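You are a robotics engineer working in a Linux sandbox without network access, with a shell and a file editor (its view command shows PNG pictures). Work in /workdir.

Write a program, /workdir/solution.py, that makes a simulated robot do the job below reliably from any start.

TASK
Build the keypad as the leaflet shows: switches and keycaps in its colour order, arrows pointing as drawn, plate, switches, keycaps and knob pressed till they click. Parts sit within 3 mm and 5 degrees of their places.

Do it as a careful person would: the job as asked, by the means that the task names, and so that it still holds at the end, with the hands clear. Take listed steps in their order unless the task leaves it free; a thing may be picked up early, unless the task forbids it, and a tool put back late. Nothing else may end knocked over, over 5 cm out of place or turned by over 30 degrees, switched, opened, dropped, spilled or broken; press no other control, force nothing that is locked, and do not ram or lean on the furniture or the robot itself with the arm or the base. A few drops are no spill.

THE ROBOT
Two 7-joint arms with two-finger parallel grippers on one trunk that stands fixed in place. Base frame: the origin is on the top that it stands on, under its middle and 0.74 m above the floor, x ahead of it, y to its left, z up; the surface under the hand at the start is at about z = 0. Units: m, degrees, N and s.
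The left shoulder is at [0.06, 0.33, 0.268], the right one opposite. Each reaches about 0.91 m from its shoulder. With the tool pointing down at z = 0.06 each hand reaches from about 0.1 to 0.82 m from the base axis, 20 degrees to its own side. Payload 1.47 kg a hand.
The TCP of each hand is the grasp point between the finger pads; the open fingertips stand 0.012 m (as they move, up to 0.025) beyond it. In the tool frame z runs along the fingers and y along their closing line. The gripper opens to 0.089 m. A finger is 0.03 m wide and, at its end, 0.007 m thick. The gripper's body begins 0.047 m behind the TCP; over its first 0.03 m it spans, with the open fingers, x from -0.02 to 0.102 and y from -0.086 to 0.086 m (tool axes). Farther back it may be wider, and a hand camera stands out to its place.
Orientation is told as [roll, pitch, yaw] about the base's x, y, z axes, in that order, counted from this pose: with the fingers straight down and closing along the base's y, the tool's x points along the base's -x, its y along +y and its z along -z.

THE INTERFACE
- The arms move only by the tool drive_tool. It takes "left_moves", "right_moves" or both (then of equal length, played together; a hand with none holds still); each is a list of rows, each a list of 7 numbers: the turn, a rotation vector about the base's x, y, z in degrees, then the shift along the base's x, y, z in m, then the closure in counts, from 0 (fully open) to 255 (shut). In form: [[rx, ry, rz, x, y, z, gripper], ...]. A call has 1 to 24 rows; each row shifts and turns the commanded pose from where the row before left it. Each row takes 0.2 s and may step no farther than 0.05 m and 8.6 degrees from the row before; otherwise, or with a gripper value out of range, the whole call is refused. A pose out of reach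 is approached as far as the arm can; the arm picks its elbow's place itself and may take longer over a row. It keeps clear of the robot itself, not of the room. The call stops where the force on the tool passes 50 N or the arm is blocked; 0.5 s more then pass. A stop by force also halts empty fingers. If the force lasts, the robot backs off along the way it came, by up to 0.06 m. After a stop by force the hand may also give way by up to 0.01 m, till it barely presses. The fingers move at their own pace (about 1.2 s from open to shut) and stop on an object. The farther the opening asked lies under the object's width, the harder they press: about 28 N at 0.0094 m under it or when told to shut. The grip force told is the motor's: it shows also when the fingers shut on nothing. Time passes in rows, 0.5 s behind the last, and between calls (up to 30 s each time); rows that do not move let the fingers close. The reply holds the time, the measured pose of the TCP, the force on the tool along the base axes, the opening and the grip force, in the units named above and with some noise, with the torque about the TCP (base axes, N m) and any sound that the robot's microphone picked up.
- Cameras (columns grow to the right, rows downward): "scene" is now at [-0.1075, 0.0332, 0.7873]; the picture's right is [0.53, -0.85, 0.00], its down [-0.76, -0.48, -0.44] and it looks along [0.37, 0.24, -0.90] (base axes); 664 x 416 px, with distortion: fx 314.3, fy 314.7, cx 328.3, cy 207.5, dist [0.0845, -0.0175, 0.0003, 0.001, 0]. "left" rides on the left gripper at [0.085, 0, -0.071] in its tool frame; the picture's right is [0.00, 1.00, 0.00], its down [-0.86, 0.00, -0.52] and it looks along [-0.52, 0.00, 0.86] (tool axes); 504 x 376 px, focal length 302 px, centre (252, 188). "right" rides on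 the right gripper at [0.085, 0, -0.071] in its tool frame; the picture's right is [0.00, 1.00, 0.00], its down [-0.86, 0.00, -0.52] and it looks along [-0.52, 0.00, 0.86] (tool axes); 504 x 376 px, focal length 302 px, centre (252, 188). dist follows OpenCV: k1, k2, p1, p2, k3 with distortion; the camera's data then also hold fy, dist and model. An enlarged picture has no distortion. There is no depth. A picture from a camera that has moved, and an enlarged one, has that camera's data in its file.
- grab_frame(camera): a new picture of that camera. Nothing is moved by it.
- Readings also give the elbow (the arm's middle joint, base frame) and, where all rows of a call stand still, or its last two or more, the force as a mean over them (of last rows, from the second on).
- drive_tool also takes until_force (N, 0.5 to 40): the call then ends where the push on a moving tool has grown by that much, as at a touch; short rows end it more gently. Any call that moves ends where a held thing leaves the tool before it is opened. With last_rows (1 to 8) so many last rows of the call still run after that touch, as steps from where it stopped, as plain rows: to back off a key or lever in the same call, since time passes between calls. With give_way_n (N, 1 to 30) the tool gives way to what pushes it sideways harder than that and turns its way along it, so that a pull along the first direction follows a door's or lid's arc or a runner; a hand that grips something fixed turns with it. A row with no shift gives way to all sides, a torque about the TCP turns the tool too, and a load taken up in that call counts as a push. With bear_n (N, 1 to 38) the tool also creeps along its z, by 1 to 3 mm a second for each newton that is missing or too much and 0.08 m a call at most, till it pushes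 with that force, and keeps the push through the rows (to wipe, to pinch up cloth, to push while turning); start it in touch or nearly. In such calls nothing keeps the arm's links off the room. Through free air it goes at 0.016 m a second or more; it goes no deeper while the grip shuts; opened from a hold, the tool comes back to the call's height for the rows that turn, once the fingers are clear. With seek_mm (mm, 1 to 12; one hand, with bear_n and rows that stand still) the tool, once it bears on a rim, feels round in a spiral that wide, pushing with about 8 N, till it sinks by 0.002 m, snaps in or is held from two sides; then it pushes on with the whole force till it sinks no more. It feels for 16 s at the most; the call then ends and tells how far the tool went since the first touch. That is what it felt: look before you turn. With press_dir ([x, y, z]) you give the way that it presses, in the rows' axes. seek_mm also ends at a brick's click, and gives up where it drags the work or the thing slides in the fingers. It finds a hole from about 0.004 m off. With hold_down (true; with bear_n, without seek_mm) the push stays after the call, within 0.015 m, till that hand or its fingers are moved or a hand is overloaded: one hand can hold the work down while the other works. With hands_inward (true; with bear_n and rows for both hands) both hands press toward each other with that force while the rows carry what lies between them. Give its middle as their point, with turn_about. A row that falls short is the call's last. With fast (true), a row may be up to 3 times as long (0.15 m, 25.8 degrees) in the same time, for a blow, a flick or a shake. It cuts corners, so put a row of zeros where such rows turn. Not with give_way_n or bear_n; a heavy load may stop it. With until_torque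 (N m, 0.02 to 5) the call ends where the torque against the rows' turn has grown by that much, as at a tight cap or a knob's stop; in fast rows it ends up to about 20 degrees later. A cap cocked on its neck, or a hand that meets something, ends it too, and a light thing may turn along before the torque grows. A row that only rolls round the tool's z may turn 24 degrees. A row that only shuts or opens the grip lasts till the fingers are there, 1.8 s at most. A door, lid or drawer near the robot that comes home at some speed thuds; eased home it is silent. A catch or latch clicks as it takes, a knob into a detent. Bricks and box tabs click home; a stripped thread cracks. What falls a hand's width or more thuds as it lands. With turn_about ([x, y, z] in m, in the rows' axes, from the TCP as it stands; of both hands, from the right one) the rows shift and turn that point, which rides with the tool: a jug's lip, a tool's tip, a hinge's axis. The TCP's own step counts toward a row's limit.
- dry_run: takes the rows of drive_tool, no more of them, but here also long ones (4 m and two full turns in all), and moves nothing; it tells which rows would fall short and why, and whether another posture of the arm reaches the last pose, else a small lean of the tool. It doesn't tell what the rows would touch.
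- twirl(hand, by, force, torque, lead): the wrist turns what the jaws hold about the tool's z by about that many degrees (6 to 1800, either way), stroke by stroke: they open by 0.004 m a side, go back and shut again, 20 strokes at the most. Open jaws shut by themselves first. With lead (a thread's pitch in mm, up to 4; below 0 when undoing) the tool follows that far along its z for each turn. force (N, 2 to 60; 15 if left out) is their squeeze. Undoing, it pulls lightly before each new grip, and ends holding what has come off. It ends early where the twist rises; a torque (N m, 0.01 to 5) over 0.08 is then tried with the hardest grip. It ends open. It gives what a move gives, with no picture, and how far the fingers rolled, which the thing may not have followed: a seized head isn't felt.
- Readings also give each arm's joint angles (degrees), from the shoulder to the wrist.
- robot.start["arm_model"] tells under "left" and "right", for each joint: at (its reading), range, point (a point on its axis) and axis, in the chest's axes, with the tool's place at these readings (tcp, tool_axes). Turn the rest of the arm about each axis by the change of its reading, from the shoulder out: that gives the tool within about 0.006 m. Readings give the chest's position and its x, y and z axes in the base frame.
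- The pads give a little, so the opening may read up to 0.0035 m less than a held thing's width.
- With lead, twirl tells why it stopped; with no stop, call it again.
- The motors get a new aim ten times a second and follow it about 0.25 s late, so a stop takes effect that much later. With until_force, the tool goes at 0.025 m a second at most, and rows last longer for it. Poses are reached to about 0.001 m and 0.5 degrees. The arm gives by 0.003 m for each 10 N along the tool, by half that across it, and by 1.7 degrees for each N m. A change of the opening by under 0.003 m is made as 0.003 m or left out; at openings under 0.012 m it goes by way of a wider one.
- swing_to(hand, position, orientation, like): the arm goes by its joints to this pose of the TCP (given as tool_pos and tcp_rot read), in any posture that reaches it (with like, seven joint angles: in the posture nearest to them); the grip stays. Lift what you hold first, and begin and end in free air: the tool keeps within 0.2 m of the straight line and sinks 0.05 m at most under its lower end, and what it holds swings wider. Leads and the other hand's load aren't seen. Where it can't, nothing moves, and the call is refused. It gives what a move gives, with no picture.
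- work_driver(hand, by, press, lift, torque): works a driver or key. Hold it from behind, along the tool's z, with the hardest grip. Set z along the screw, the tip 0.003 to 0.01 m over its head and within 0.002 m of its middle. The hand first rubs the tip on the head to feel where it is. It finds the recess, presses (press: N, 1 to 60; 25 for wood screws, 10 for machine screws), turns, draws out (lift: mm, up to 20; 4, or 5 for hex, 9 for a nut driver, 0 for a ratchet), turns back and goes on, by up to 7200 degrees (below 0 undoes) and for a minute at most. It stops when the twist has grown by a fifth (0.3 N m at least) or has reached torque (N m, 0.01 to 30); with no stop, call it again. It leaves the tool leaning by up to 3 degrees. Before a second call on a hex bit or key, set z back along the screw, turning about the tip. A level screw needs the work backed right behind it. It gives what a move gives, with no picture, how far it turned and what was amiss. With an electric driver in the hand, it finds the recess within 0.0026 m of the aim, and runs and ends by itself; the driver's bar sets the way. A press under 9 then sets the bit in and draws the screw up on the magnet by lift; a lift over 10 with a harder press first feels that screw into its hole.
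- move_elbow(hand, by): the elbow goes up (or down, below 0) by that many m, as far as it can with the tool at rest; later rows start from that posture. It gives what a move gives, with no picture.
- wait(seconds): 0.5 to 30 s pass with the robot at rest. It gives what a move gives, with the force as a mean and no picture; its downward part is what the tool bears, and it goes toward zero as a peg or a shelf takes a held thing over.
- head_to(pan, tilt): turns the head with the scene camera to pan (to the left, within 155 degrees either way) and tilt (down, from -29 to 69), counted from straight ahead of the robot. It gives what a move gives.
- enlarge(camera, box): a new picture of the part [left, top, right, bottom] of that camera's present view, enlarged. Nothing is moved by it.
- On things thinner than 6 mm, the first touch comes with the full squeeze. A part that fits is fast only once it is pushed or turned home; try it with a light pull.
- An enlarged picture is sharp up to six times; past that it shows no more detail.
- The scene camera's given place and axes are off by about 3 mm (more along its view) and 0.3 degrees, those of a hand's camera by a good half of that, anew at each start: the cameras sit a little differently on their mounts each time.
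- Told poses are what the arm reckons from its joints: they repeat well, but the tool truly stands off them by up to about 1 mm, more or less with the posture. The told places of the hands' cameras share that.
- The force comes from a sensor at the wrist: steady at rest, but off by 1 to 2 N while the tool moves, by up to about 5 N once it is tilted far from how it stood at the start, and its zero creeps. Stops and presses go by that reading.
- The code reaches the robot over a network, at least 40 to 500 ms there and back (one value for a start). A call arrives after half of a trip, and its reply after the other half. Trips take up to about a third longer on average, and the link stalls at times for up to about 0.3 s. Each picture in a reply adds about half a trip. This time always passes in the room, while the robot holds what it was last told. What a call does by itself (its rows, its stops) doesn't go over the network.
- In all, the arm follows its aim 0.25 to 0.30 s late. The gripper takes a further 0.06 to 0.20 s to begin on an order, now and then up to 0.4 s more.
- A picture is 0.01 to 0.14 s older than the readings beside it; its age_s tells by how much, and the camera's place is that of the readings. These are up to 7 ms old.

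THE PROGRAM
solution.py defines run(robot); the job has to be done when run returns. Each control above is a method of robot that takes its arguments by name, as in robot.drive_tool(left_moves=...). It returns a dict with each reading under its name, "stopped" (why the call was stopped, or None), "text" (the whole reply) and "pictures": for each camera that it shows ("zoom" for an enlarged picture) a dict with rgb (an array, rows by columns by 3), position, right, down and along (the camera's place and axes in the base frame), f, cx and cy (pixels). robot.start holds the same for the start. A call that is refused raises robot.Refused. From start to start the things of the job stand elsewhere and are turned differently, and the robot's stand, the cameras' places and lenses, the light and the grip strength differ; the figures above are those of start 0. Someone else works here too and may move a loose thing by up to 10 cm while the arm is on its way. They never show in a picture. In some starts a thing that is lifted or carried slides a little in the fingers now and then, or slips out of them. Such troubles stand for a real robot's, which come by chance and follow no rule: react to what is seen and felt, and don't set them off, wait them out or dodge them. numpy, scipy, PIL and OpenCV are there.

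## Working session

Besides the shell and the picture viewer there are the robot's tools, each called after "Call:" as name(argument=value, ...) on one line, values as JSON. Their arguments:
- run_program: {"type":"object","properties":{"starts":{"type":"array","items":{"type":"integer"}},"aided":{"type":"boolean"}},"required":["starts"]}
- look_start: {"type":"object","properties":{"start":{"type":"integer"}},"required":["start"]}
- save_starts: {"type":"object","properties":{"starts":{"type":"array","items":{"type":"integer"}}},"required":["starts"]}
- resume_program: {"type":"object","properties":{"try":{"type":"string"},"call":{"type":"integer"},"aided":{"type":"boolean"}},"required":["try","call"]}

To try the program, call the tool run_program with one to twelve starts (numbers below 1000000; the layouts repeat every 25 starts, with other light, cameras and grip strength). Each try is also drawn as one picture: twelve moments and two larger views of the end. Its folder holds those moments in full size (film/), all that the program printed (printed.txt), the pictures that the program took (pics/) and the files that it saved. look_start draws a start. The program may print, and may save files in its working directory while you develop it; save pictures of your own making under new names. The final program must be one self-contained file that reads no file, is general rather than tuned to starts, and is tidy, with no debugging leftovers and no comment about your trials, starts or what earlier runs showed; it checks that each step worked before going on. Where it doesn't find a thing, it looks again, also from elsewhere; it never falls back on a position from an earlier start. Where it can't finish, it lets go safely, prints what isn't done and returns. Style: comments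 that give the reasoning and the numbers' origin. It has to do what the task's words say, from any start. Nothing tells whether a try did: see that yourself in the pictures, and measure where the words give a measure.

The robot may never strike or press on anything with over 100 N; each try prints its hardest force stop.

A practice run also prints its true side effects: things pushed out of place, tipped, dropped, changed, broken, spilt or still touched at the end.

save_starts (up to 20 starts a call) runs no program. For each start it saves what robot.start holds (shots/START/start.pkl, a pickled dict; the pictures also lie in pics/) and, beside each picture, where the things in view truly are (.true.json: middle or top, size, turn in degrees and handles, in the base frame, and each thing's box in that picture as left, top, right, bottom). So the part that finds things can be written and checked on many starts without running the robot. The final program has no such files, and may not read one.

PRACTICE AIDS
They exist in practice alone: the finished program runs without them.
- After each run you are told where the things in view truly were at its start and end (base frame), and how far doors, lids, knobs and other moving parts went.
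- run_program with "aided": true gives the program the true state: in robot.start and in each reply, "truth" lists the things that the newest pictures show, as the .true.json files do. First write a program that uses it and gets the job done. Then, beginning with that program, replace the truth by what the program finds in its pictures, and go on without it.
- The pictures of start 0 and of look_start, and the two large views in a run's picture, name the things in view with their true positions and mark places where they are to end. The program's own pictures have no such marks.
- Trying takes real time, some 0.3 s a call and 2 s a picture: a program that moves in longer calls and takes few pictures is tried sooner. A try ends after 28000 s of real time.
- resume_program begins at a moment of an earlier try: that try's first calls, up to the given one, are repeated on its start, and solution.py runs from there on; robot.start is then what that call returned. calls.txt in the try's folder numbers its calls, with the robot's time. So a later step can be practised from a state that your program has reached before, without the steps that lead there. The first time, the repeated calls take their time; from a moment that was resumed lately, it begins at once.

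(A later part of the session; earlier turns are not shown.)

```bash
cd /workdir; for s in $(seq 112 123); do d=runs/068_start$s; echo "$s printed: $(wc -c < $d/printed.txt) ; $(ls $d | tr '\n' ' ')"; done; head -20 runs/068_start120/calls.txt; ls runs/068_start120/film; grep -c -i thud runs/068_start*/calls.txt
```

```text
112 printed: 0 ; calls.txt film film.png pics printed.txt solution.py 
113 printed: 0 ; calls.txt film film.png pics printed.txt solution.py 
114 printed: 0 ; calls.txt film film.png pics printed.txt solution.py 
115 printed: 0 ; calls.txt film film.png pics printed.txt solution.py 
116 printed: 0 ; calls.txt film film.png pics printed.txt solution.py 
117 printed: 0 ; calls.txt film film.png pics printed.txt solution.py 
118 printed: 0 ; calls.txt film film.png pics printed.txt solution.py 
119 printed: 0 ; calls.txt film film.png pics printed.txt solution.py 
120 printed: 0 ; calls.txt film film.png pics printed.txt solution.py 
121 printed: 0 ; calls.txt film film.png pics printed.txt solution.py 
122 printed: 0 ; calls.txt film film.png pics printed.txt solution.py 
123 printed: 0 ; calls.txt film film.png pics printed.txt solution.py 
1 1.6 s drive_tool
2 7.4 s drive_tool
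3 9.1 s drive_tool
4 10.7 s drive_tool
5 11.2 s dry_run
6 11.7 s dry_run
7 15.4 s drive_tool
8 15.8 s enlarge
9 16.7 s grab_frame
10 17.5 s dry_run
11 18.0 s dry_run
12 23.8 s drive_tool
13 26.9 s drive_tool
14 27.4 s enlarge
15 28.3 s grab_frame
16 29.0 s dry_run
17 29.5 s dry_run
18 32.7 s drive_tool
19 33.2 s enlarge
20 34.1 s grab_frame
00_0s.png
01_44s.png
02_72s.png
03_118s.png
04_152s.png
05_216s.png
06_266s.png
07_368s.png
08_457s.png
09_636s.png
10_746s.png
11_843s.png
runs/068_start112/calls.txt:0
runs/068_start113/calls.txt:0
runs/068_start114/calls.txt:0
runs/068_start115/calls.txt:0
runs/068_start116/calls.txt:0
runs/068_start117/calls.txt:0
runs/068_start118/calls.txt:0
runs/068_start119/calls.txt:0
runs/068_start120/calls.txt:0
runs/068_start121/calls.txt:0
runs/068_start122/calls.txt:0
runs/068_start123/calls.txt:0
```

View /workdir/runs/068_start120/film.png

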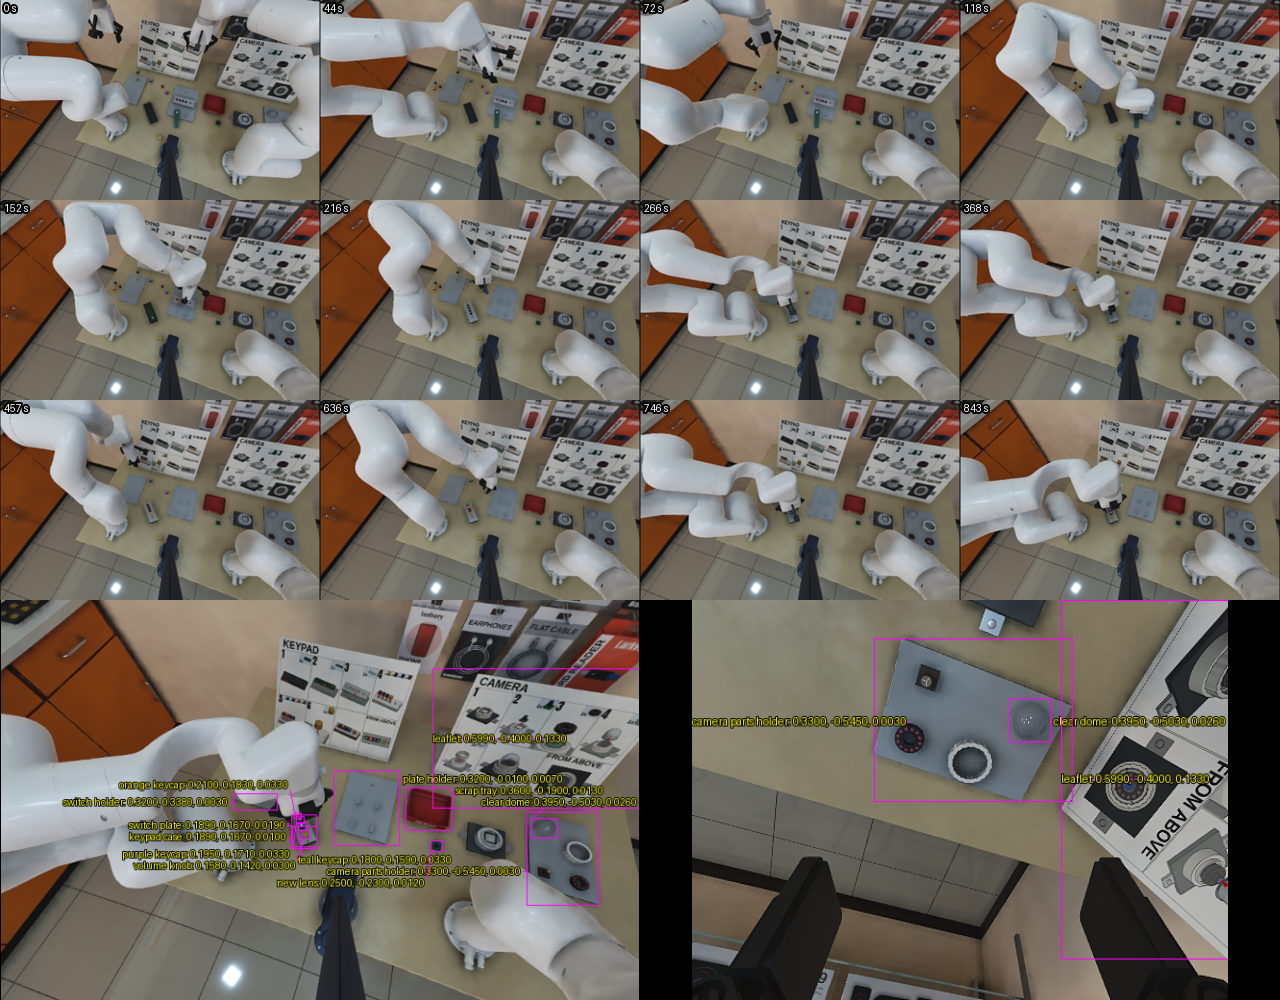

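```bash
cd /workdir && fs=""; for s in $(seq 112 123); do f=$(ls runs/068_start$s/pics/*.png | sort -V | tail -3 | tr '\n' ' '); echo $s $f; done; cat mont.py; fs=$(for s in $(seq 112 123); do ls runs/068_start$s/pics/*zoom*.png | sort -V | tail -1; done); python3 mont.py v.png 4 $fs
```

```text
112 runs/068_start112/pics/574_zoom.png runs/068_start112/pics/592_zoom.png runs/068_start112/pics/593_zoom.png
113 runs/068_start113/pics/538_zoom.png runs/068_start113/pics/560_zoom.png runs/068_start113/pics/561_zoom.png
114 runs/068_start114/pics/568_zoom.png runs/068_start114/pics/586_zoom.png runs/068_start114/pics/587_zoom.png
115 runs/068_start115/pics/463_zoom.png runs/068_start115/pics/484_zoom.png runs/068_start115/pics/485_zoom.png
116 runs/068_start116/pics/496_zoom.png runs/068_start116/pics/516_zoom.png runs/068_start116/pics/517_zoom.png
117 runs/068_start117/pics/507_zoom.png runs/068_start117/pics/527_zoom.png runs/068_start117/pics/528_zoom.png
118 runs/068_start118/pics/595_zoom.png runs/068_start118/pics/614_zoom.png runs/068_start118/pics/615_zoom.png
119 runs/068_start119/pics/492_zoom.png runs/068_start119/pics/513_zoom.png runs/068_start119/pics/514_zoom.png
120 runs/068_start120/pics/487_zoom.png runs/068_start120/pics/507_zoom.png runs/068_start120/pics/508_zoom.png
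121 runs/068_start121/pics/540_zoom.png runs/068_start121/pics/561_zoom.png runs/068_start121/pics/562_zoom.png
122 runs/068_start122/pics/611_zoom.png runs/068_start122/pics/633_zoom.png runs/068_start122/pics/634_zoom.png
123 runs/068_start123/pics/519_zoom.png runs/068_start123/pics/538_zoom.png runs/068_start123/pics/539_zoom.png
import sys
from PIL import Image
out=sys.argv[1]; n=int(sys.argv[2]); fs=sys.argv[3:]
ims=[Image.open(f).convert('RGB') for f in fs]
w=max(i.width for i in ims); h=max(i.height for i in ims)
M=Image.new('RGB',(w*n,h*((len(ims)+n-1)//n)))
for k,i in enumerate(ims): M.paste(i,((k%n)*w,(k//n)*h))
M.save(out)
```

```bash
cd /workdir && sed -n 520,1010p solution.py
```

```text
    def seek(self):
        """Bear lightly on a rim and feel round for the hole; tell whether the tool sank."""
        height = self.T[2, 3]
        self.drive([np.zeros(6)] * 2, bear_n=8, seek_mm=3)
        self.aim = self.T
        return self.T[2, 3] < height - 0.7 * MM

    def rise(self, height):
        return self.move(raised(self.aim, height))

    def set_opening(self, opening):
        self.counts = round(255 * (1 - opening / FULL_OPENING))

    def grip(self, opening):
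        self.set_opening(opening)
        self.drive([np.zeros(6)])

    def can_follow(self, poses):
        """Ask the robot whether the arm gets through these poses without meeting a joint's end or itself."""
        if len(poses) > 24:
            poses = [poses[round(i)] for i in np.linspace(0, len(poses) - 3, 22)] + poses[-2:]
        moves = [[*map(float, row_between(A, B)), self.counts] for A, B in zip((self.aim, *poses), poses)]
        try:
            reply = self.robot.dry_run(**{self.name + "_moves": moves})
        except self.robot.Refused:
            return False
        return not any("would fall short" in key for key in reply)

    def polar(self, T):
        """Radius, bearing and height of tool poses about the arm's own axis, and the tool's yaw less that bearing."""
        x, y = T[..., 0, 3] - self.base[0], T[..., 1, 3] - self.base[1]
        bearing = np.degrees(np.arctan2(y, x))
        yaw = np.degrees(np.arctan2(-T[..., 1, 0] - T[..., 0, 1], T[..., 1, 1] - T[..., 0, 0]))
        return np.stack([np.hypot(x, y), bearing, T[..., 2, 3], (yaw - bearing) % 360], -1)

    def arc(self, A, B):
        """Poses from A to B round the arm's own axis, so that the last joint never passes its end."""
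        ends = self.polar(np.array([A, B]))
        tilts = [rotation_between(pose(rotation=DOWN), flat(0, 0, 0, -e[1] - e[3]) @ T) for e, T in zip(ends, (A, B))]
        radius, bearing, height, twist = ends[1] - ends[0]
        length = np.linalg.norm([radius, math.radians(bearing) * ends[:, 0].max(), height])
        angle = np.linalg.norm([bearing + twist, *(tilts[1] - tilts[0])])
        count = math.ceil(max(length / 0.03, angle / 7.5, abs(twist) / 12, 1e-3))
        poses = []
        for share in np.arange(1, count + 1) / count:
            radius, bearing, height, twist = ends[0] + share * (ends[1] - ends[0])
            place = flat(*self.base, height, bearing) @ flat(radius, 0, 0, twist)
            poses.append(place @ pose(rotation=turn(tilts[0] + share * (tilts[1] - tilts[0])) @ DOWN))
        return poses

    def reaches(self, poses):
        """A quick first test: the last joint stays 22 degrees from its end, and the wrist within the arm's range."""
        wrist = self.polar(poses @ WRIST)
        twists = np.abs(np.stack([wrist[..., 3], self.polar(poses)[..., 3]]) - 180).max(0)
        return (twists < 158) & (wrist[..., 0] > 0.183) & (wrist[..., 0] < 0.68)

    def upright_elbow(self):
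        """The elbow drifts sideways over many moves and uses up the last joint's range; put it back on top."""
        _, bearing, _, twist = self.polar(self.T @ WRIST)
        like = [-bearing, self.joints[1], 0, self.joints[3], 0, self.joints[5], twist - 180]
        angles = Rotation.from_matrix(self.T[:3, :3] @ DOWN).as_euler("xyz", True)
        try:
            self.read(self.robot.swing_to(hand=self.name, position=self.T[:3, 3].tolist(), orientation=angles.tolist(),
                                          like=[float(angle) for angle in like]))
        except self.robot.Refused:
            return
        self.aim = self.T

    def fingers(self, T, opening):
        """The fingers as solids with a margin, for telling what they hide."""
        tip, gap = tip_reach(opening) / MM + 0.5, opening / MM / 2
        solids = []
        for side in (1, -1):
            finger = rect(30, 13, tip - 45, 0, side * (gap + 6.5)), rect(30, 8, tip, 0, side * (gap + 4))
            links = rect(24, 40, tip - 75, 0, side * (gap + 23)), rect(24, 16, tip - 28, 0, side * (gap + 11))
            solids += [Solid(*finger), Solid(*links)]
        return [(solid.moved(T), 0.3 * MM) for solid in solids]

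    def picture(self, box=None):
        if box is None:
            picture = self.robot.grab_frame(camera=self.name)["pictures"][self.name]
        else:
            picture = self.robot.enlarge(camera=self.name, box=[round(float(v)) for v in box])["pictures"]["zoom"]
        # The picture tells the pose to more places than the readings do.
        self.T = camera_pose(picture) @ inverse(self.told_mount)
        view = View(picture, self.T @ self.mount)
        view.blockers = self.fingers(self.T, self.opening)
        return view

    def pixels(self, T, points):
        """Where points would lie in the plain picture with the tool at T."""
        d = apply(inverse(T @ self.mount), points)
        return d[..., :2] / np.maximum(d[..., 2:], 1e-3) * self.focal + PICTURE / 2

    def look(self, points, margin=1.3):
        """A picture enlarged round the points, by six times at most."""
        pixels = np.clip(self.pixels(self.T, points), 0, PICTURE)
        low, high = pixels.min(0), pixels.max(0)
        half = PICTURE / 2 * np.clip(np.max((high - low) / PICTURE) * margin, 1 / 6, 1)
        middle = np.clip((low + high) / 2, half, PICTURE - half)
        return self.picture((*(middle - half), *(middle + half)))

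    def calibrate(self):
        """Find how the camera sits on its mount from the open fingers. The picture that shows them best counts."""
        view = self.picture((72, 110, 432, 376))
        view.blockers = []
        # It may sit several mm off in any direction, and one fit bridges only 2 mm.
        guesses = [self.T @ pose(np.multiply(offset, MM)) for offset in product((-4, 0, 4), (-5, -2, 0, 2, 5), (-3, 3))]
        fits = [fit(view, finger_marks(), T, (4, 4, 4, 0.02, 0.02, 0.02), (14, 10, 6, 4, 3), self.T) for T in guesses]
        seen, quality = max(fits, key=lambda found: found[1])
        if quality > self.mount_quality:
            self.mount, self.mount_quality = inverse(seen) @ self.T @ self.mount, quality


# ---------------------------------------------------------------------------
# Finding things by colour on a grid over the table, and telling them by shape
# ---------------------------------------------------------------------------

CELL = 1.5 * MM
GRID = np.stack(np.meshgrid(np.arange(-0.06, 0.66, CELL), np.arange(-0.3, 0.64, CELL), indexing="ij"), -1)
WORK_PLACE = np.array([0.27, 0.14])  # the middle of the stretch of table that the left hand reaches well
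TABLE = np.array([1.13, 1.0, 0.79])  # the table top's colour when the plate and the holders are neutral grey

# Ranges of hue, chroma and brightness (the table has 1). Glare adds white, which changes neither hue nor chroma.
COLOURS = {
    "table": ((20, 60), (0.13, 0.48), (0.45, 1.7)),
    "grey": (None, (-1, 0.26), (0.6, 9)),  # daylight tints the holders blue, by up to 0.15
    "black": (None, (-1, 0.08), (-1, 0.55)),
    "red": ((-14, 9), (0.25, 9), (0, 9)),
    "blue": ((-152, -120), (0.23, 9), (0, 9)),
    "brown": ((7, 29), (0.06, 0.42), (0.1, 0.72)),
    "yellow": ((38, 60), (0.45, 9), (0, 9)),
    "green": ((90, 150), (0.09, 9), (0, 9)),
    "orange": ((9, 30), (0.4, 9), (0, 9)),
    "purple": ((-117, -60), (0.08, 9), (0, 9)),
    "teal": ((162, 198), (0.13, 9), (0, 9)),
    "label": ((5, 30), (0.5, 9), (0, 9)),
    "gold": ((32, 60), (0.43, 9), (0, 9)),
}
# Shade takes chroma away. Below this brightness the least chroma asked for falls with it.
SHADE = {"red": 0.35, "blue": 0.6, "yellow": 0.78, "orange": 0.53, "gold": 0.7}


def likeness(rgb, colour):
    """From 0 to 1: how well white-balanced pixels match one of the colours."""
    a, b = rgb[..., 0] - (rgb[..., 1] + rgb[..., 2]) / 2, 0.866 * (rgb[..., 1] - rgb[..., 2])
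    hues, chromas, brightnesses = COLOURS[colour]
    brightness = rgb.mean(-1)
    chroma = np.hypot(a, b) * np.maximum(1, SHADE.get(colour, 0) / (brightness + 0.05))
    tests = [(chroma, chromas, 0.06), (brightness, brightnesses, 0.15)]
    if hues:
        tests.append((np.mean(hues) + wrap(np.degrees(np.arctan2(b, a)) - np.mean(hues)), hues, 8))
    return np.prod([np.clip(np.minimum(v - low, high - v) / soft + 0.5, 0, 1) for v, (low, high), soft in tests], 0)


def cell_of(points):
    index = np.rint((np.asarray(points)[..., :2] - GRID[0, 0]) / CELL).astype(int)
    return tuple(np.moveaxis(np.clip(index, 0, np.array(GRID.shape[:2]) - 1), -1, 0))


def disc(radius):
    return cv2.getStructuringElement(cv2.MORPH_ELLIPSE, (2 * round(radius / CELL) + 1,) * 2)


def patches(mask, width):
    """What is left of a mask where a square of that width fits into it."""
    return ndimage.maximum_filter(ndimage.minimum_filter(mask, round(width / CELL) | 1), round(width / CELL) | 1)


class Overview:
    """Several views from above, white-balanced on the table top and redrawn on the grid."""

    def __init__(self, views):
        self.views, self.balance = views, []
        middle = (np.abs(GRID - (0.26, 0.15)) < (0.14, 0.25)).all(-1)
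        for view in views:
            rgb, seen = view.colours(np.dstack([GRID, np.zeros(GRID.shape[:2])]))
            warmth = (rgb[..., 0] - rgb[..., 2]) / (rgb.sum(-1) + 3)
            table = rgb[seen & middle & (warmth > 0.03) & (warmth < 0.2)]
            self.balance.append(np.float32(TABLE / np.median(table if len(table) else rgb[seen], 0)))
        self.gains = np.median(self.balance, 0)
        self.top = self.layers(np.zeros(GRID.shape[:2]))
        self.seen = np.any([seen for _, seen in self.top], 0)
        self.bare = self.best("table") > 0.5
        self.leaflets = self.find_leaflets()

    def layers(self, heights):
        """For each view: the colours at those heights over the grid, and which cells it shows."""
        drawn = [view.colours(np.dstack([GRID, heights])) for view in self.views]
        return [(rgb * gains, seen) for (rgb, seen), gains in zip(drawn, self.balance)]

    def best(self, colour):
        """A cell has a colour if any view shows it so: in the others something may stand in the way."""
        return np.max([likeness(rgb, colour) * seen for rgb, seen in self.top], 0)

    def find_leaflets(self):
        """Heights of the leaflets, which stand at the back and lean away by 30 degrees from a long straight foot."""
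        foot = np.zeros(GRID.shape[:2], bool)
        for rgb, seen in self.top:
            # Paper has half as much blue again as the table top, in any light.
            blue = np.where(seen, ndimage.uniform_filter(rgb[..., 2], 3), np.nan)
            foot |= (np.roll(blue, -4, 0) > np.maximum(0.7, 1.25 * np.roll(blue, 4, 0))) & np.roll(self.bare, 4, 0)
        foot &= np.abs(GRID[..., 0] - 0.47) < 0.11  # behind the work place and before the shelves
        heights = np.zeros(GRID.shape[:2], np.float32)
        for _ in range(2):
            row = ndimage.uniform_filter1d(foot.sum(1).astype(float), 7).argmax()
            along = ndimage.maximum_filter1d(patches(foot[row - 3:row + 4].any(0), 0.012), 15)
            along = patches(along, 0.05)
            edge = GRID[foot & along & (np.abs(GRID[..., 0] - GRID[row, 0, 0]) < 0.018)]
            if len(edge) < 100:
                break
            near = np.ones(len(edge), bool)
            for width in (0.012, 0.008, 0.007):
                line = np.polyfit(edge[near, 1], edge[near, 0], 1)
                near = np.abs(edge[:, 0] - np.polyval(line, edge[:, 1])) < width
            # The lower edge stands a little off the table, so the paper seems to begin up to 4 mm too far back.
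            behind = GRID[..., 0] - np.polyval(line, GRID[..., 1]) + 4 * MM
            heights = np.maximum(heights, np.clip(behind * math.tan(math.radians(60)), 0, 0.27) * along)
            # The next job's leaflet stands to the right of this one.
            foot[:, max(0, along.argmax() - 20):] = False
        return heights

    def patches_like(self, part, heights):
        """For each cell: how well a patch of a small part's size has its colour while the surroundings have not."""
        layers = self.layers(heights)
        like, black = (np.array([likeness(rgb, colour) * seen for rgb, seen in layers])
                       for colour in (part.colour, "black"))
        if part.kind == "switch":
            # Upside down, it shows little more than its black base.
            like = np.maximum(like, 0.6 * black * cv2.dilate(cv2.blur(like.max(0), (3, 3)), disc(0.008)))
        like = np.float32(like.sum(0) / np.maximum(np.sum([seen for _, seen in layers], 0), 1))
        offsets = np.abs(np.arange(-14, 15)) * CELL
        outside = np.maximum.outer(offsets, offsets) - part.size[0] / 2
        inner, outer = outside < -MM, (outside > 3 * MM) & (outside < 8 * MM)
        within, around = (cv2.filter2D(like, -1, mask / mask.sum()) for mask in (inner, outer))
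        # A stripe, like the edge of a shelf, goes on to both sides.
        directions = np.array([turn((0, 0, angle))[0, :2] for angle in range(0, 180, 15)])
        stripe = np.max([np.minimum(np.roll(within, step, (0, 1)), np.roll(within, -step, (0, 1)))
                         for step in np.rint((part.size[0] + 3 * MM) / CELL * directions).astype(int)], 0)
        yield 0, within - np.maximum(around, stripe)

    def edges_like(self, part):
        """For each yaw and cell: how well the edges in the view from nearest above run like those of a long part."""
        field, nearest = np.zeros(GRID.shape[:2], np.complex64), np.full(GRID.shape[:2], np.inf)
        for view, (rgb, seen) in zip(self.views, self.layers(np.full(GRID.shape[:2], 0.015))):
            # Doubling the gradient's angle makes steps up and steps down count alike.
            doubled = ((cv2.Sobel(rgb, -1, 0, 1) + 1j * cv2.Sobel(rgb, -1, 1, 0)) ** 2).sum(2)
            distance = np.where(ndimage.minimum_filter(seen, 5), np.linalg.norm(GRID - view.eye[:2], axis=-1), np.inf)
            field = np.where(distance < nearest, doubled / (np.abs(doubled) + 0.3), field)
            nearest = np.minimum(nearest, distance)
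        points, along, weight, _ = part.shape.samples(np.array([0, 0, 0.4]), CELL)
        reach = round(np.hypot(*part.size[:2]) / 2 / CELL) + 1
        for yaw in range(0, part.symmetry, 4):
            R, kernel = turn((0, 0, yaw))[:2], np.zeros((2 * reach + 1,) * 2, np.complex64)
            cells = tuple(np.rint(R @ points.T / CELL).astype(int) + reach)
            np.add.at(kernel, cells, -weight * ((1, 1j) @ R @ along.T) ** 2)
            yield yaw, sum(cv2.filter2D(np.float32(f(field)), -1, f(kernel) / weight.sum()) for f in (np.real, np.imag))

    def candidates(self, part, scores, count):
        """The places and yaws with the best scores. Near to where the part was last known, less will do."""
        score, yaws = np.zeros((2, *GRID.shape[:2]))
        for yaw, other in scores:
            score, yaws = np.maximum(score, other), np.where(other > score, yaw, yaws)
        if part.lost is not None:
            score *= 1 + 2 * np.exp(-np.sum((GRID - part.lost) ** 2, -1) / 0.15 ** 2)
        # The leaflet shows pictures of the parts, and the shelves behind it hold packs of many colours.
        score[(self.leaflets > 0.02) | (np.linalg.norm(GRID - WORK_PLACE, axis=-1) > 0.47)] = 0
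        found = []
        while len(found) < count and score.max() > 0.12:
            cell = np.unravel_index(score.argmax(), score.shape)
            found.append(flat(*GRID[cell], 0, yaws[cell]))
            score[np.linalg.norm(GRID - GRID[cell], axis=-1) < min(part.size[1], 0.025)] = 0
        return found


def search(view, shape, guesses, firm, prior=None, bonus=lambda T: 0):
    """The best fit that starts from one of the guesses; all are tried roughly on a coarse picture first."""
    def merit(found):
        # Most things lie flat, and a tilt gives the fit more freedom to cling to the wrong edges.
        return found[1] - 0.002 * min(tilt_of(found[0]), 25) + bonus(found[0])

    coarse = view.reduced(max(1, round(view.scale(guesses[0][:3, 3]) * MM / 3.2)))
    fits = sorted((fit(coarse, shape, T, firm, (12, 8, 5), prior) for T in guesses), key=merit)
    fits = [fit(coarse, shape, T, firm, (6, 4, 3), prior)[0] for T, _ in fits[-8 - len(fits) // 25:]]
    return max((fit(view, shape, T, firm, (6, 4, 3), prior) for T in fits), key=merit)


def shifted(T, distance):
    """T, and T moved sideways in six directions."""
    return [T] + [pose(distance * turn((0, 0, angle))[0]) @ T for angle in range(0, 360, 60)]


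def turned(part, T, rotation):
    """Pose T after a turn (rotation vector in the part's own axes) about the part's middle."""
    return T @ pose(part.middle, turn(rotation)) @ pose(-part.middle)


def slid(view, part, T, direction, distance):
    """Pose T moved along the line of sight, which the picture tells least well, by distance in that direction."""
    sight = apply(T, part.middle) - view.eye
    return pose(sight * distance / (sight @ direction)) @ T


def lying_at(part, places, tilts, azimuths, yaws):
    """Poses of the part with its middle at one of the places, turned by a yaw and then tipped in some direction."""
    return [T @ pose(rotation=turn(tilt * turn((0, 0, azimuth))[0]) @ turn((0, 0, yaw))) @ pose(-part.middle)
            for T, tilt, azimuth, yaw in product(places, tilts, azimuths, yaws)]


class Silhouette:
    """Where a view shows a small part's colour, and the black of a switch's base, within 28 mm of a point.

    screens are solids that may stand in front of the part.
    """

    def __init__(self, view, part, gains, point, screens=()):
        sight = point - view.eye
        axes = Rotation.align_vectors([sight], [view.T[:3, 2]])[0].as_matrix() @ view.T[:3, :3]
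        redrawn = dict(rgb=np.zeros((112, 112)), f=np.linalg.norm(sight) / (0.5 * MM), cx=56, cy=56)
        self.part, self.point, self.view = part, point, View(redrawn, pose(view.eye, axes))
        rays = self.view.rays(np.dstack(np.meshgrid(range(112), range(112))))
        points = view.eye + rays * (np.linalg.norm(sight) - 0.75 * part.size[0])
        rgb, seen = view.colours(points)
        for solid in screens:
            seen &= ~solid.hides(view.eye, points.reshape(-1, 3)).reshape(seen.shape)
        rgb, self.seen = cv2.blur(rgb, (3, 3)) * gains, np.float32(seen)[..., None]
        self.like = np.float32(np.dstack([likeness(rgb, colour) for colour in (part.colour, "black")])) * self.seen

    def painted(self, T):
        """The same two layers as the part at T would show them."""
        masks, height = np.zeros_like(self.like), apply(inverse(T), self.view.eye)[2]
        # The solids are stacked, so the farthest from the eye's level is drawn first.
        for solid in sorted(self.part.shape.solids, key=lambda s: -abs(s.high[0, 2] + s.low[0, 2] - 2 * height)):
            black = self.part.kind == "switch" and solid.high[0, 2] < 5.5 * MM
            hull = cv2.convexHull(np.int32(np.rint(self.view.project(apply(T, solid.corners)))))
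            cv2.fillConvexPoly(masks, hull, (0, 1) if black else (1, 0))
        return masks

    def shares(self, masks):
        """How much of each layer has its colour in the view; what is out of sight beyond a half counts against it."""
        return (masks * self.like).sum((0, 1)) / ((masks * self.seen).sum((0, 1)).clip(masks.sum((0, 1)) / 2) + 1)

    def agreement(self, T):
        """Up to 1 if the part at T covers just what has its colours; 0 or less within a larger thing of its colour."""
        masks = self.painted(T)
        area = masks.sum() + 1
        coloured = max(0.5, masks[..., 0].sum() / area)
        around = cv2.dilate(masks.max(2), np.ones((17, 17))) - cv2.dilate(masks.max(2), np.ones((3, 3)))
        return self.shares(masks) @ (coloured, 1 - coloured) - np.sum(around * self.like[..., 0]) / area

    def supports(self, T):
        """Whether most of the part at T is in sight, and has its colour."""
        masks = self.painted(T)
        in_sight = (masks * self.seen).sum() > 0.55 * masks.sum()
        return in_sight and self.shares(masks)[0] > 0.2 and self.agreement(T) > 0.15

    def guesses(self, tilts, count):
        """The poses with those tilts that cover the colours best, each slid to its best place within 12 mm."""
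        part, found = self.part, []
        azimuths = range(0, 360, 15) if any(tilts) else [0]
        yaws = range(0, min(part.symmetry, 90), 30) if any(tilts) else range(0, 90, 10)
        for azimuth, yaw in product(azimuths, yaws):
            for T in lying_at(part, [flat(*self.point, azimuth)], tilts, [0], [yaw]):
                template = self.painted(T)[24:88, 24:88] * np.float32((1, 0.6))
                matches = cv2.matchTemplate(self.like - 0.3 * self.seen, template, cv2.TM_CCORR)
                _, score, _, shift = cv2.minMaxLoc(matches)
                found.append((score, pose(self.view.T[:3, :2] @ np.subtract(shift, 24) * 0.5 * MM) @ T))
        return [T for _, T in sorted(found, key=lambda entry: -entry[0])[:count]]


def recognise_small(view, silhouette, last):
    """The pose and the quality of a small part's best fit, however it lies; last is where it is expected, or None."""
    def best(guesses, firm):
        return search(view, part.shape, guesses, firm, None, lambda T: 0.4 * silhouette.agreement(T))

    def expected(T):
        return (last is not None and np.linalg.norm(apply(T, part.middle) - apply(last, part.middle)) < 4 * MM
                and T[:3, 2] @ last[:3, 2] > math.cos(math.radians(12)))

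    def merit(found):
        # A part that is tumbled, or lies otherwise than expected, has to fit clearly better.
        tumbled = np.interp(-found[0][2, 2], (-1, -0.99, -0.7), (0, 0.03, 0.06))
        return found[1] + 0.4 * silhouette.agreement(found[0]) - tumbled + 0.05 * expected(found[0])

    part, upright = silhouette.part, silhouette.guesses([0], 9)
    fits = [(upright[0], 0.0) if last is None else best(shifted(last, 2.5 * MM), (8, 8, 3, 5, 5, 8))]
    if silhouette.like[..., 0].sum() > 30 and max(map(silhouette.agreement, upright)) > -0.1:
        fits.append(best([T for U in upright for T in shifted(U, 2 * MM)[::2]], (10, 10, 2, 1.5, 1.5, 20)))
        if max(fits, key=merit)[1] < 0.88:
            fits += [best(silhouette.guesses(tilts, 30), (4, 4, 3, 12, 12, 15))
                     for tilts in ((15, 30), (45, 62, 80, 98), (115, 135, 155, 178))]
    found = max(fits, key=merit)
    if not found[1]:
        return found
    # The outline doesn't tell where a keycap's arrow points, nor which way up the knob is: the arrow and the bore do.
    rotations = {"cap": [(0, 0, yaw) for yaw in range(0, 360, 90)], "knob": [(0, 0, 0), (180, 0, 0)]}.get(part.kind)
    if rotations:
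        fits = [fit(view, part.shape, turned(part, found[0], rotation), (3, 3, 2, 3, 3, 3), (8, 5, 3, 3))
                for rotation in rotations]
        found = max(fits, key=lambda other: other[1] - 0.03 * other[0][2, 2])
    # Edges in the expected place are proof enough, even if the colour is hidden.
    return found[0], found[1] * (expected(found[0]) or silhouette.supports(found[0]))


def recognise_long(view, part, place, last):
    """The pose and the quality of a long part's best fit with its middle near place; last is a hint."""
    near, yaws = shifted(place, 2.5 * MM) + shifted(place, 6 * MM)[1:], range(0, part.symmetry, 180)
    # Each stage is tried if the fit so far is under its first number, and wins if it is better by the second.
    stages = ((0.75, 0, near, [0], [0], 1.5), (0.85, 0.03, near[:1], (8, 20), range(0, 360, 45), 8),
              (0.78, 0.03, near[7:], (12, 25, 38), range(0, 360, 45), 10))
    found = (place, 0.0) if last is None else search(view, part.shape, shifted(last, 2.5 * MM), (8, 8, 3, 5, 5, 8))
    for enough, margin, places, tilts, azimuths, firm in stages:
        if found[1] < enough:
            other = search(view, part.shape, lying_at(part, places, tilts, azimuths, yaws), (10, 10, 6, firm, firm, 20))
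            found = other if other[1] >= found[1] + margin else found
    return found


# ---------------------------------------------------------------------------
# Room for the hand: a map of heights, and the ways to take hold of a part
# ---------------------------------------------------------------------------

HOLDER_TOP = 6 * MM
PLATE_TOP = 21 * MM
TIP_POINTS = 48  # so many of the hand's points come first, and lie on the fingertips


def stamp(heights, shape, T):
    """Raise the map to the top of each of the shape's solids."""
    for solid in shape.solids:
        solid, cover = solid.moved(T), np.zeros(heights.shape, np.uint8)
        cv2.fillConvexPoly(cover, cv2.convexHull(np.int32(np.stack(cell_of(solid.corners)[::-1], 1))), 1)
        cells, up = np.nonzero(cover), solid.normals[:, 2] > 0.8
        tops = (solid.offsets[up] - GRID[cells] @ solid.normals[up, :2].T) / solid.normals[up, 2]
        heights[cells] = np.maximum(heights[cells], tops.min(1, initial=solid.corners[:, 2].max()))


def fixed_heights(overview, parts, base):
    """Heights of the holders, on which parts may lie, and of all that is no part of the kit."""
    near, on_table = np.zeros((2, *GRID.shape[:2]), np.float32)
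    for part in parts:
        stamp(near, part.shape, part.T)
        if part.hemmed_in:
            # What seemed to stand beside it may be a shadow or a stain, so from now on the fingers feel their way.
            near[np.linalg.norm(GRID - part.T[:2, 3], axis=-1) < part.size[0] / 2 + 0.03] = 1
        if not part.small:
            underside = apply(part.T, part_points(part))
            on_table[cell_of(underside[underside[:, 2] < 4 * MM])] = 1
    near, on_table = (cv2.dilate(mask, disc(0.009)) > 0 for mask in (near, on_table))
    grey = overview.best("grey") > 0.5
    # What is broad and neither the table top nor a part on it is a holder. The rest, like the tray, is up to 3 cm high.
    covered = ~overview.bare & overview.seen
    holders = np.float32(HOLDER_TOP * patches(covered & ~on_table, 0.04))
    heights = holders.copy()
    heights[patches(covered & ~grey & ~near, 0.014)] = 0.03
    # The arm's flange, the margin that the robot keeps from it, the arm's column, and the foot of the camera mast.
    for centre, radius, top in ((base, 0.063, 0.009), (base, 0.059, 0.02), (base, 0.048, 0.2), ((0, 0), 0.055, 0.2)):
        heights[np.linalg.norm(GRID - centre, axis=-1) < radius] = top
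    return holders, np.maximum(heights, overview.leaflets).astype(np.float32)


def hand_points(closed, opened):
    """Points on the hand in the tool frame, with the fingers anywhere between two openings."""
    tip, points = tip_reach(closed) / MM, []
    for back in (0, 7, 14, 21, 28, 35, 45, 55):
        outer = opened / MM / 2 + np.interp(back, (0, 20, 35, 55), (8, 11, 20, 42))
        if back == 0:
            across = np.linspace(closed / MM / 2, outer, 4)
        else:
            across = (outer,) if back < 30 else (outer, outer - 12, 0)
        points += [(x, side * y, tip - back) for x in np.linspace(-15, 15, 6) for y in across for side in (1, -1)]
    # Beyond the fingers: the camera, then the gripper's body and the wrist as a cylinder 100 mm across.
    points += [(x, y, z) for x in (60, 85, 106) for y in (-26, 0, 26) for z in (-44, -110)]
    return np.vstack([np.array(points) * MM] + [ring(100, z, sides=12) for z in (-70, -140, -220, -300)])


def part_points(part):
    """Points on the underside of a part."""
    x, y = (np.linspace(-size / 2, size / 2, round(size / 0.008) + 1) for size in part.size[:2])
    return np.stack(np.meshgrid(x, y, [0.0]), -1).reshape(-1, 3)


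class Obstacles:
    """The fixed things and some parts, with three margins: wide, narrow, and one that lets the fingers graze them."""

    def __init__(self, fixed, parts):
        self.heights = fixed.copy()
        for part in parts:
            stamp(self.heights, part.shape, part.T)
        self.limits = dict(wide=cv2.dilate(self.heights, disc(4.5 * MM)) + MM,
```

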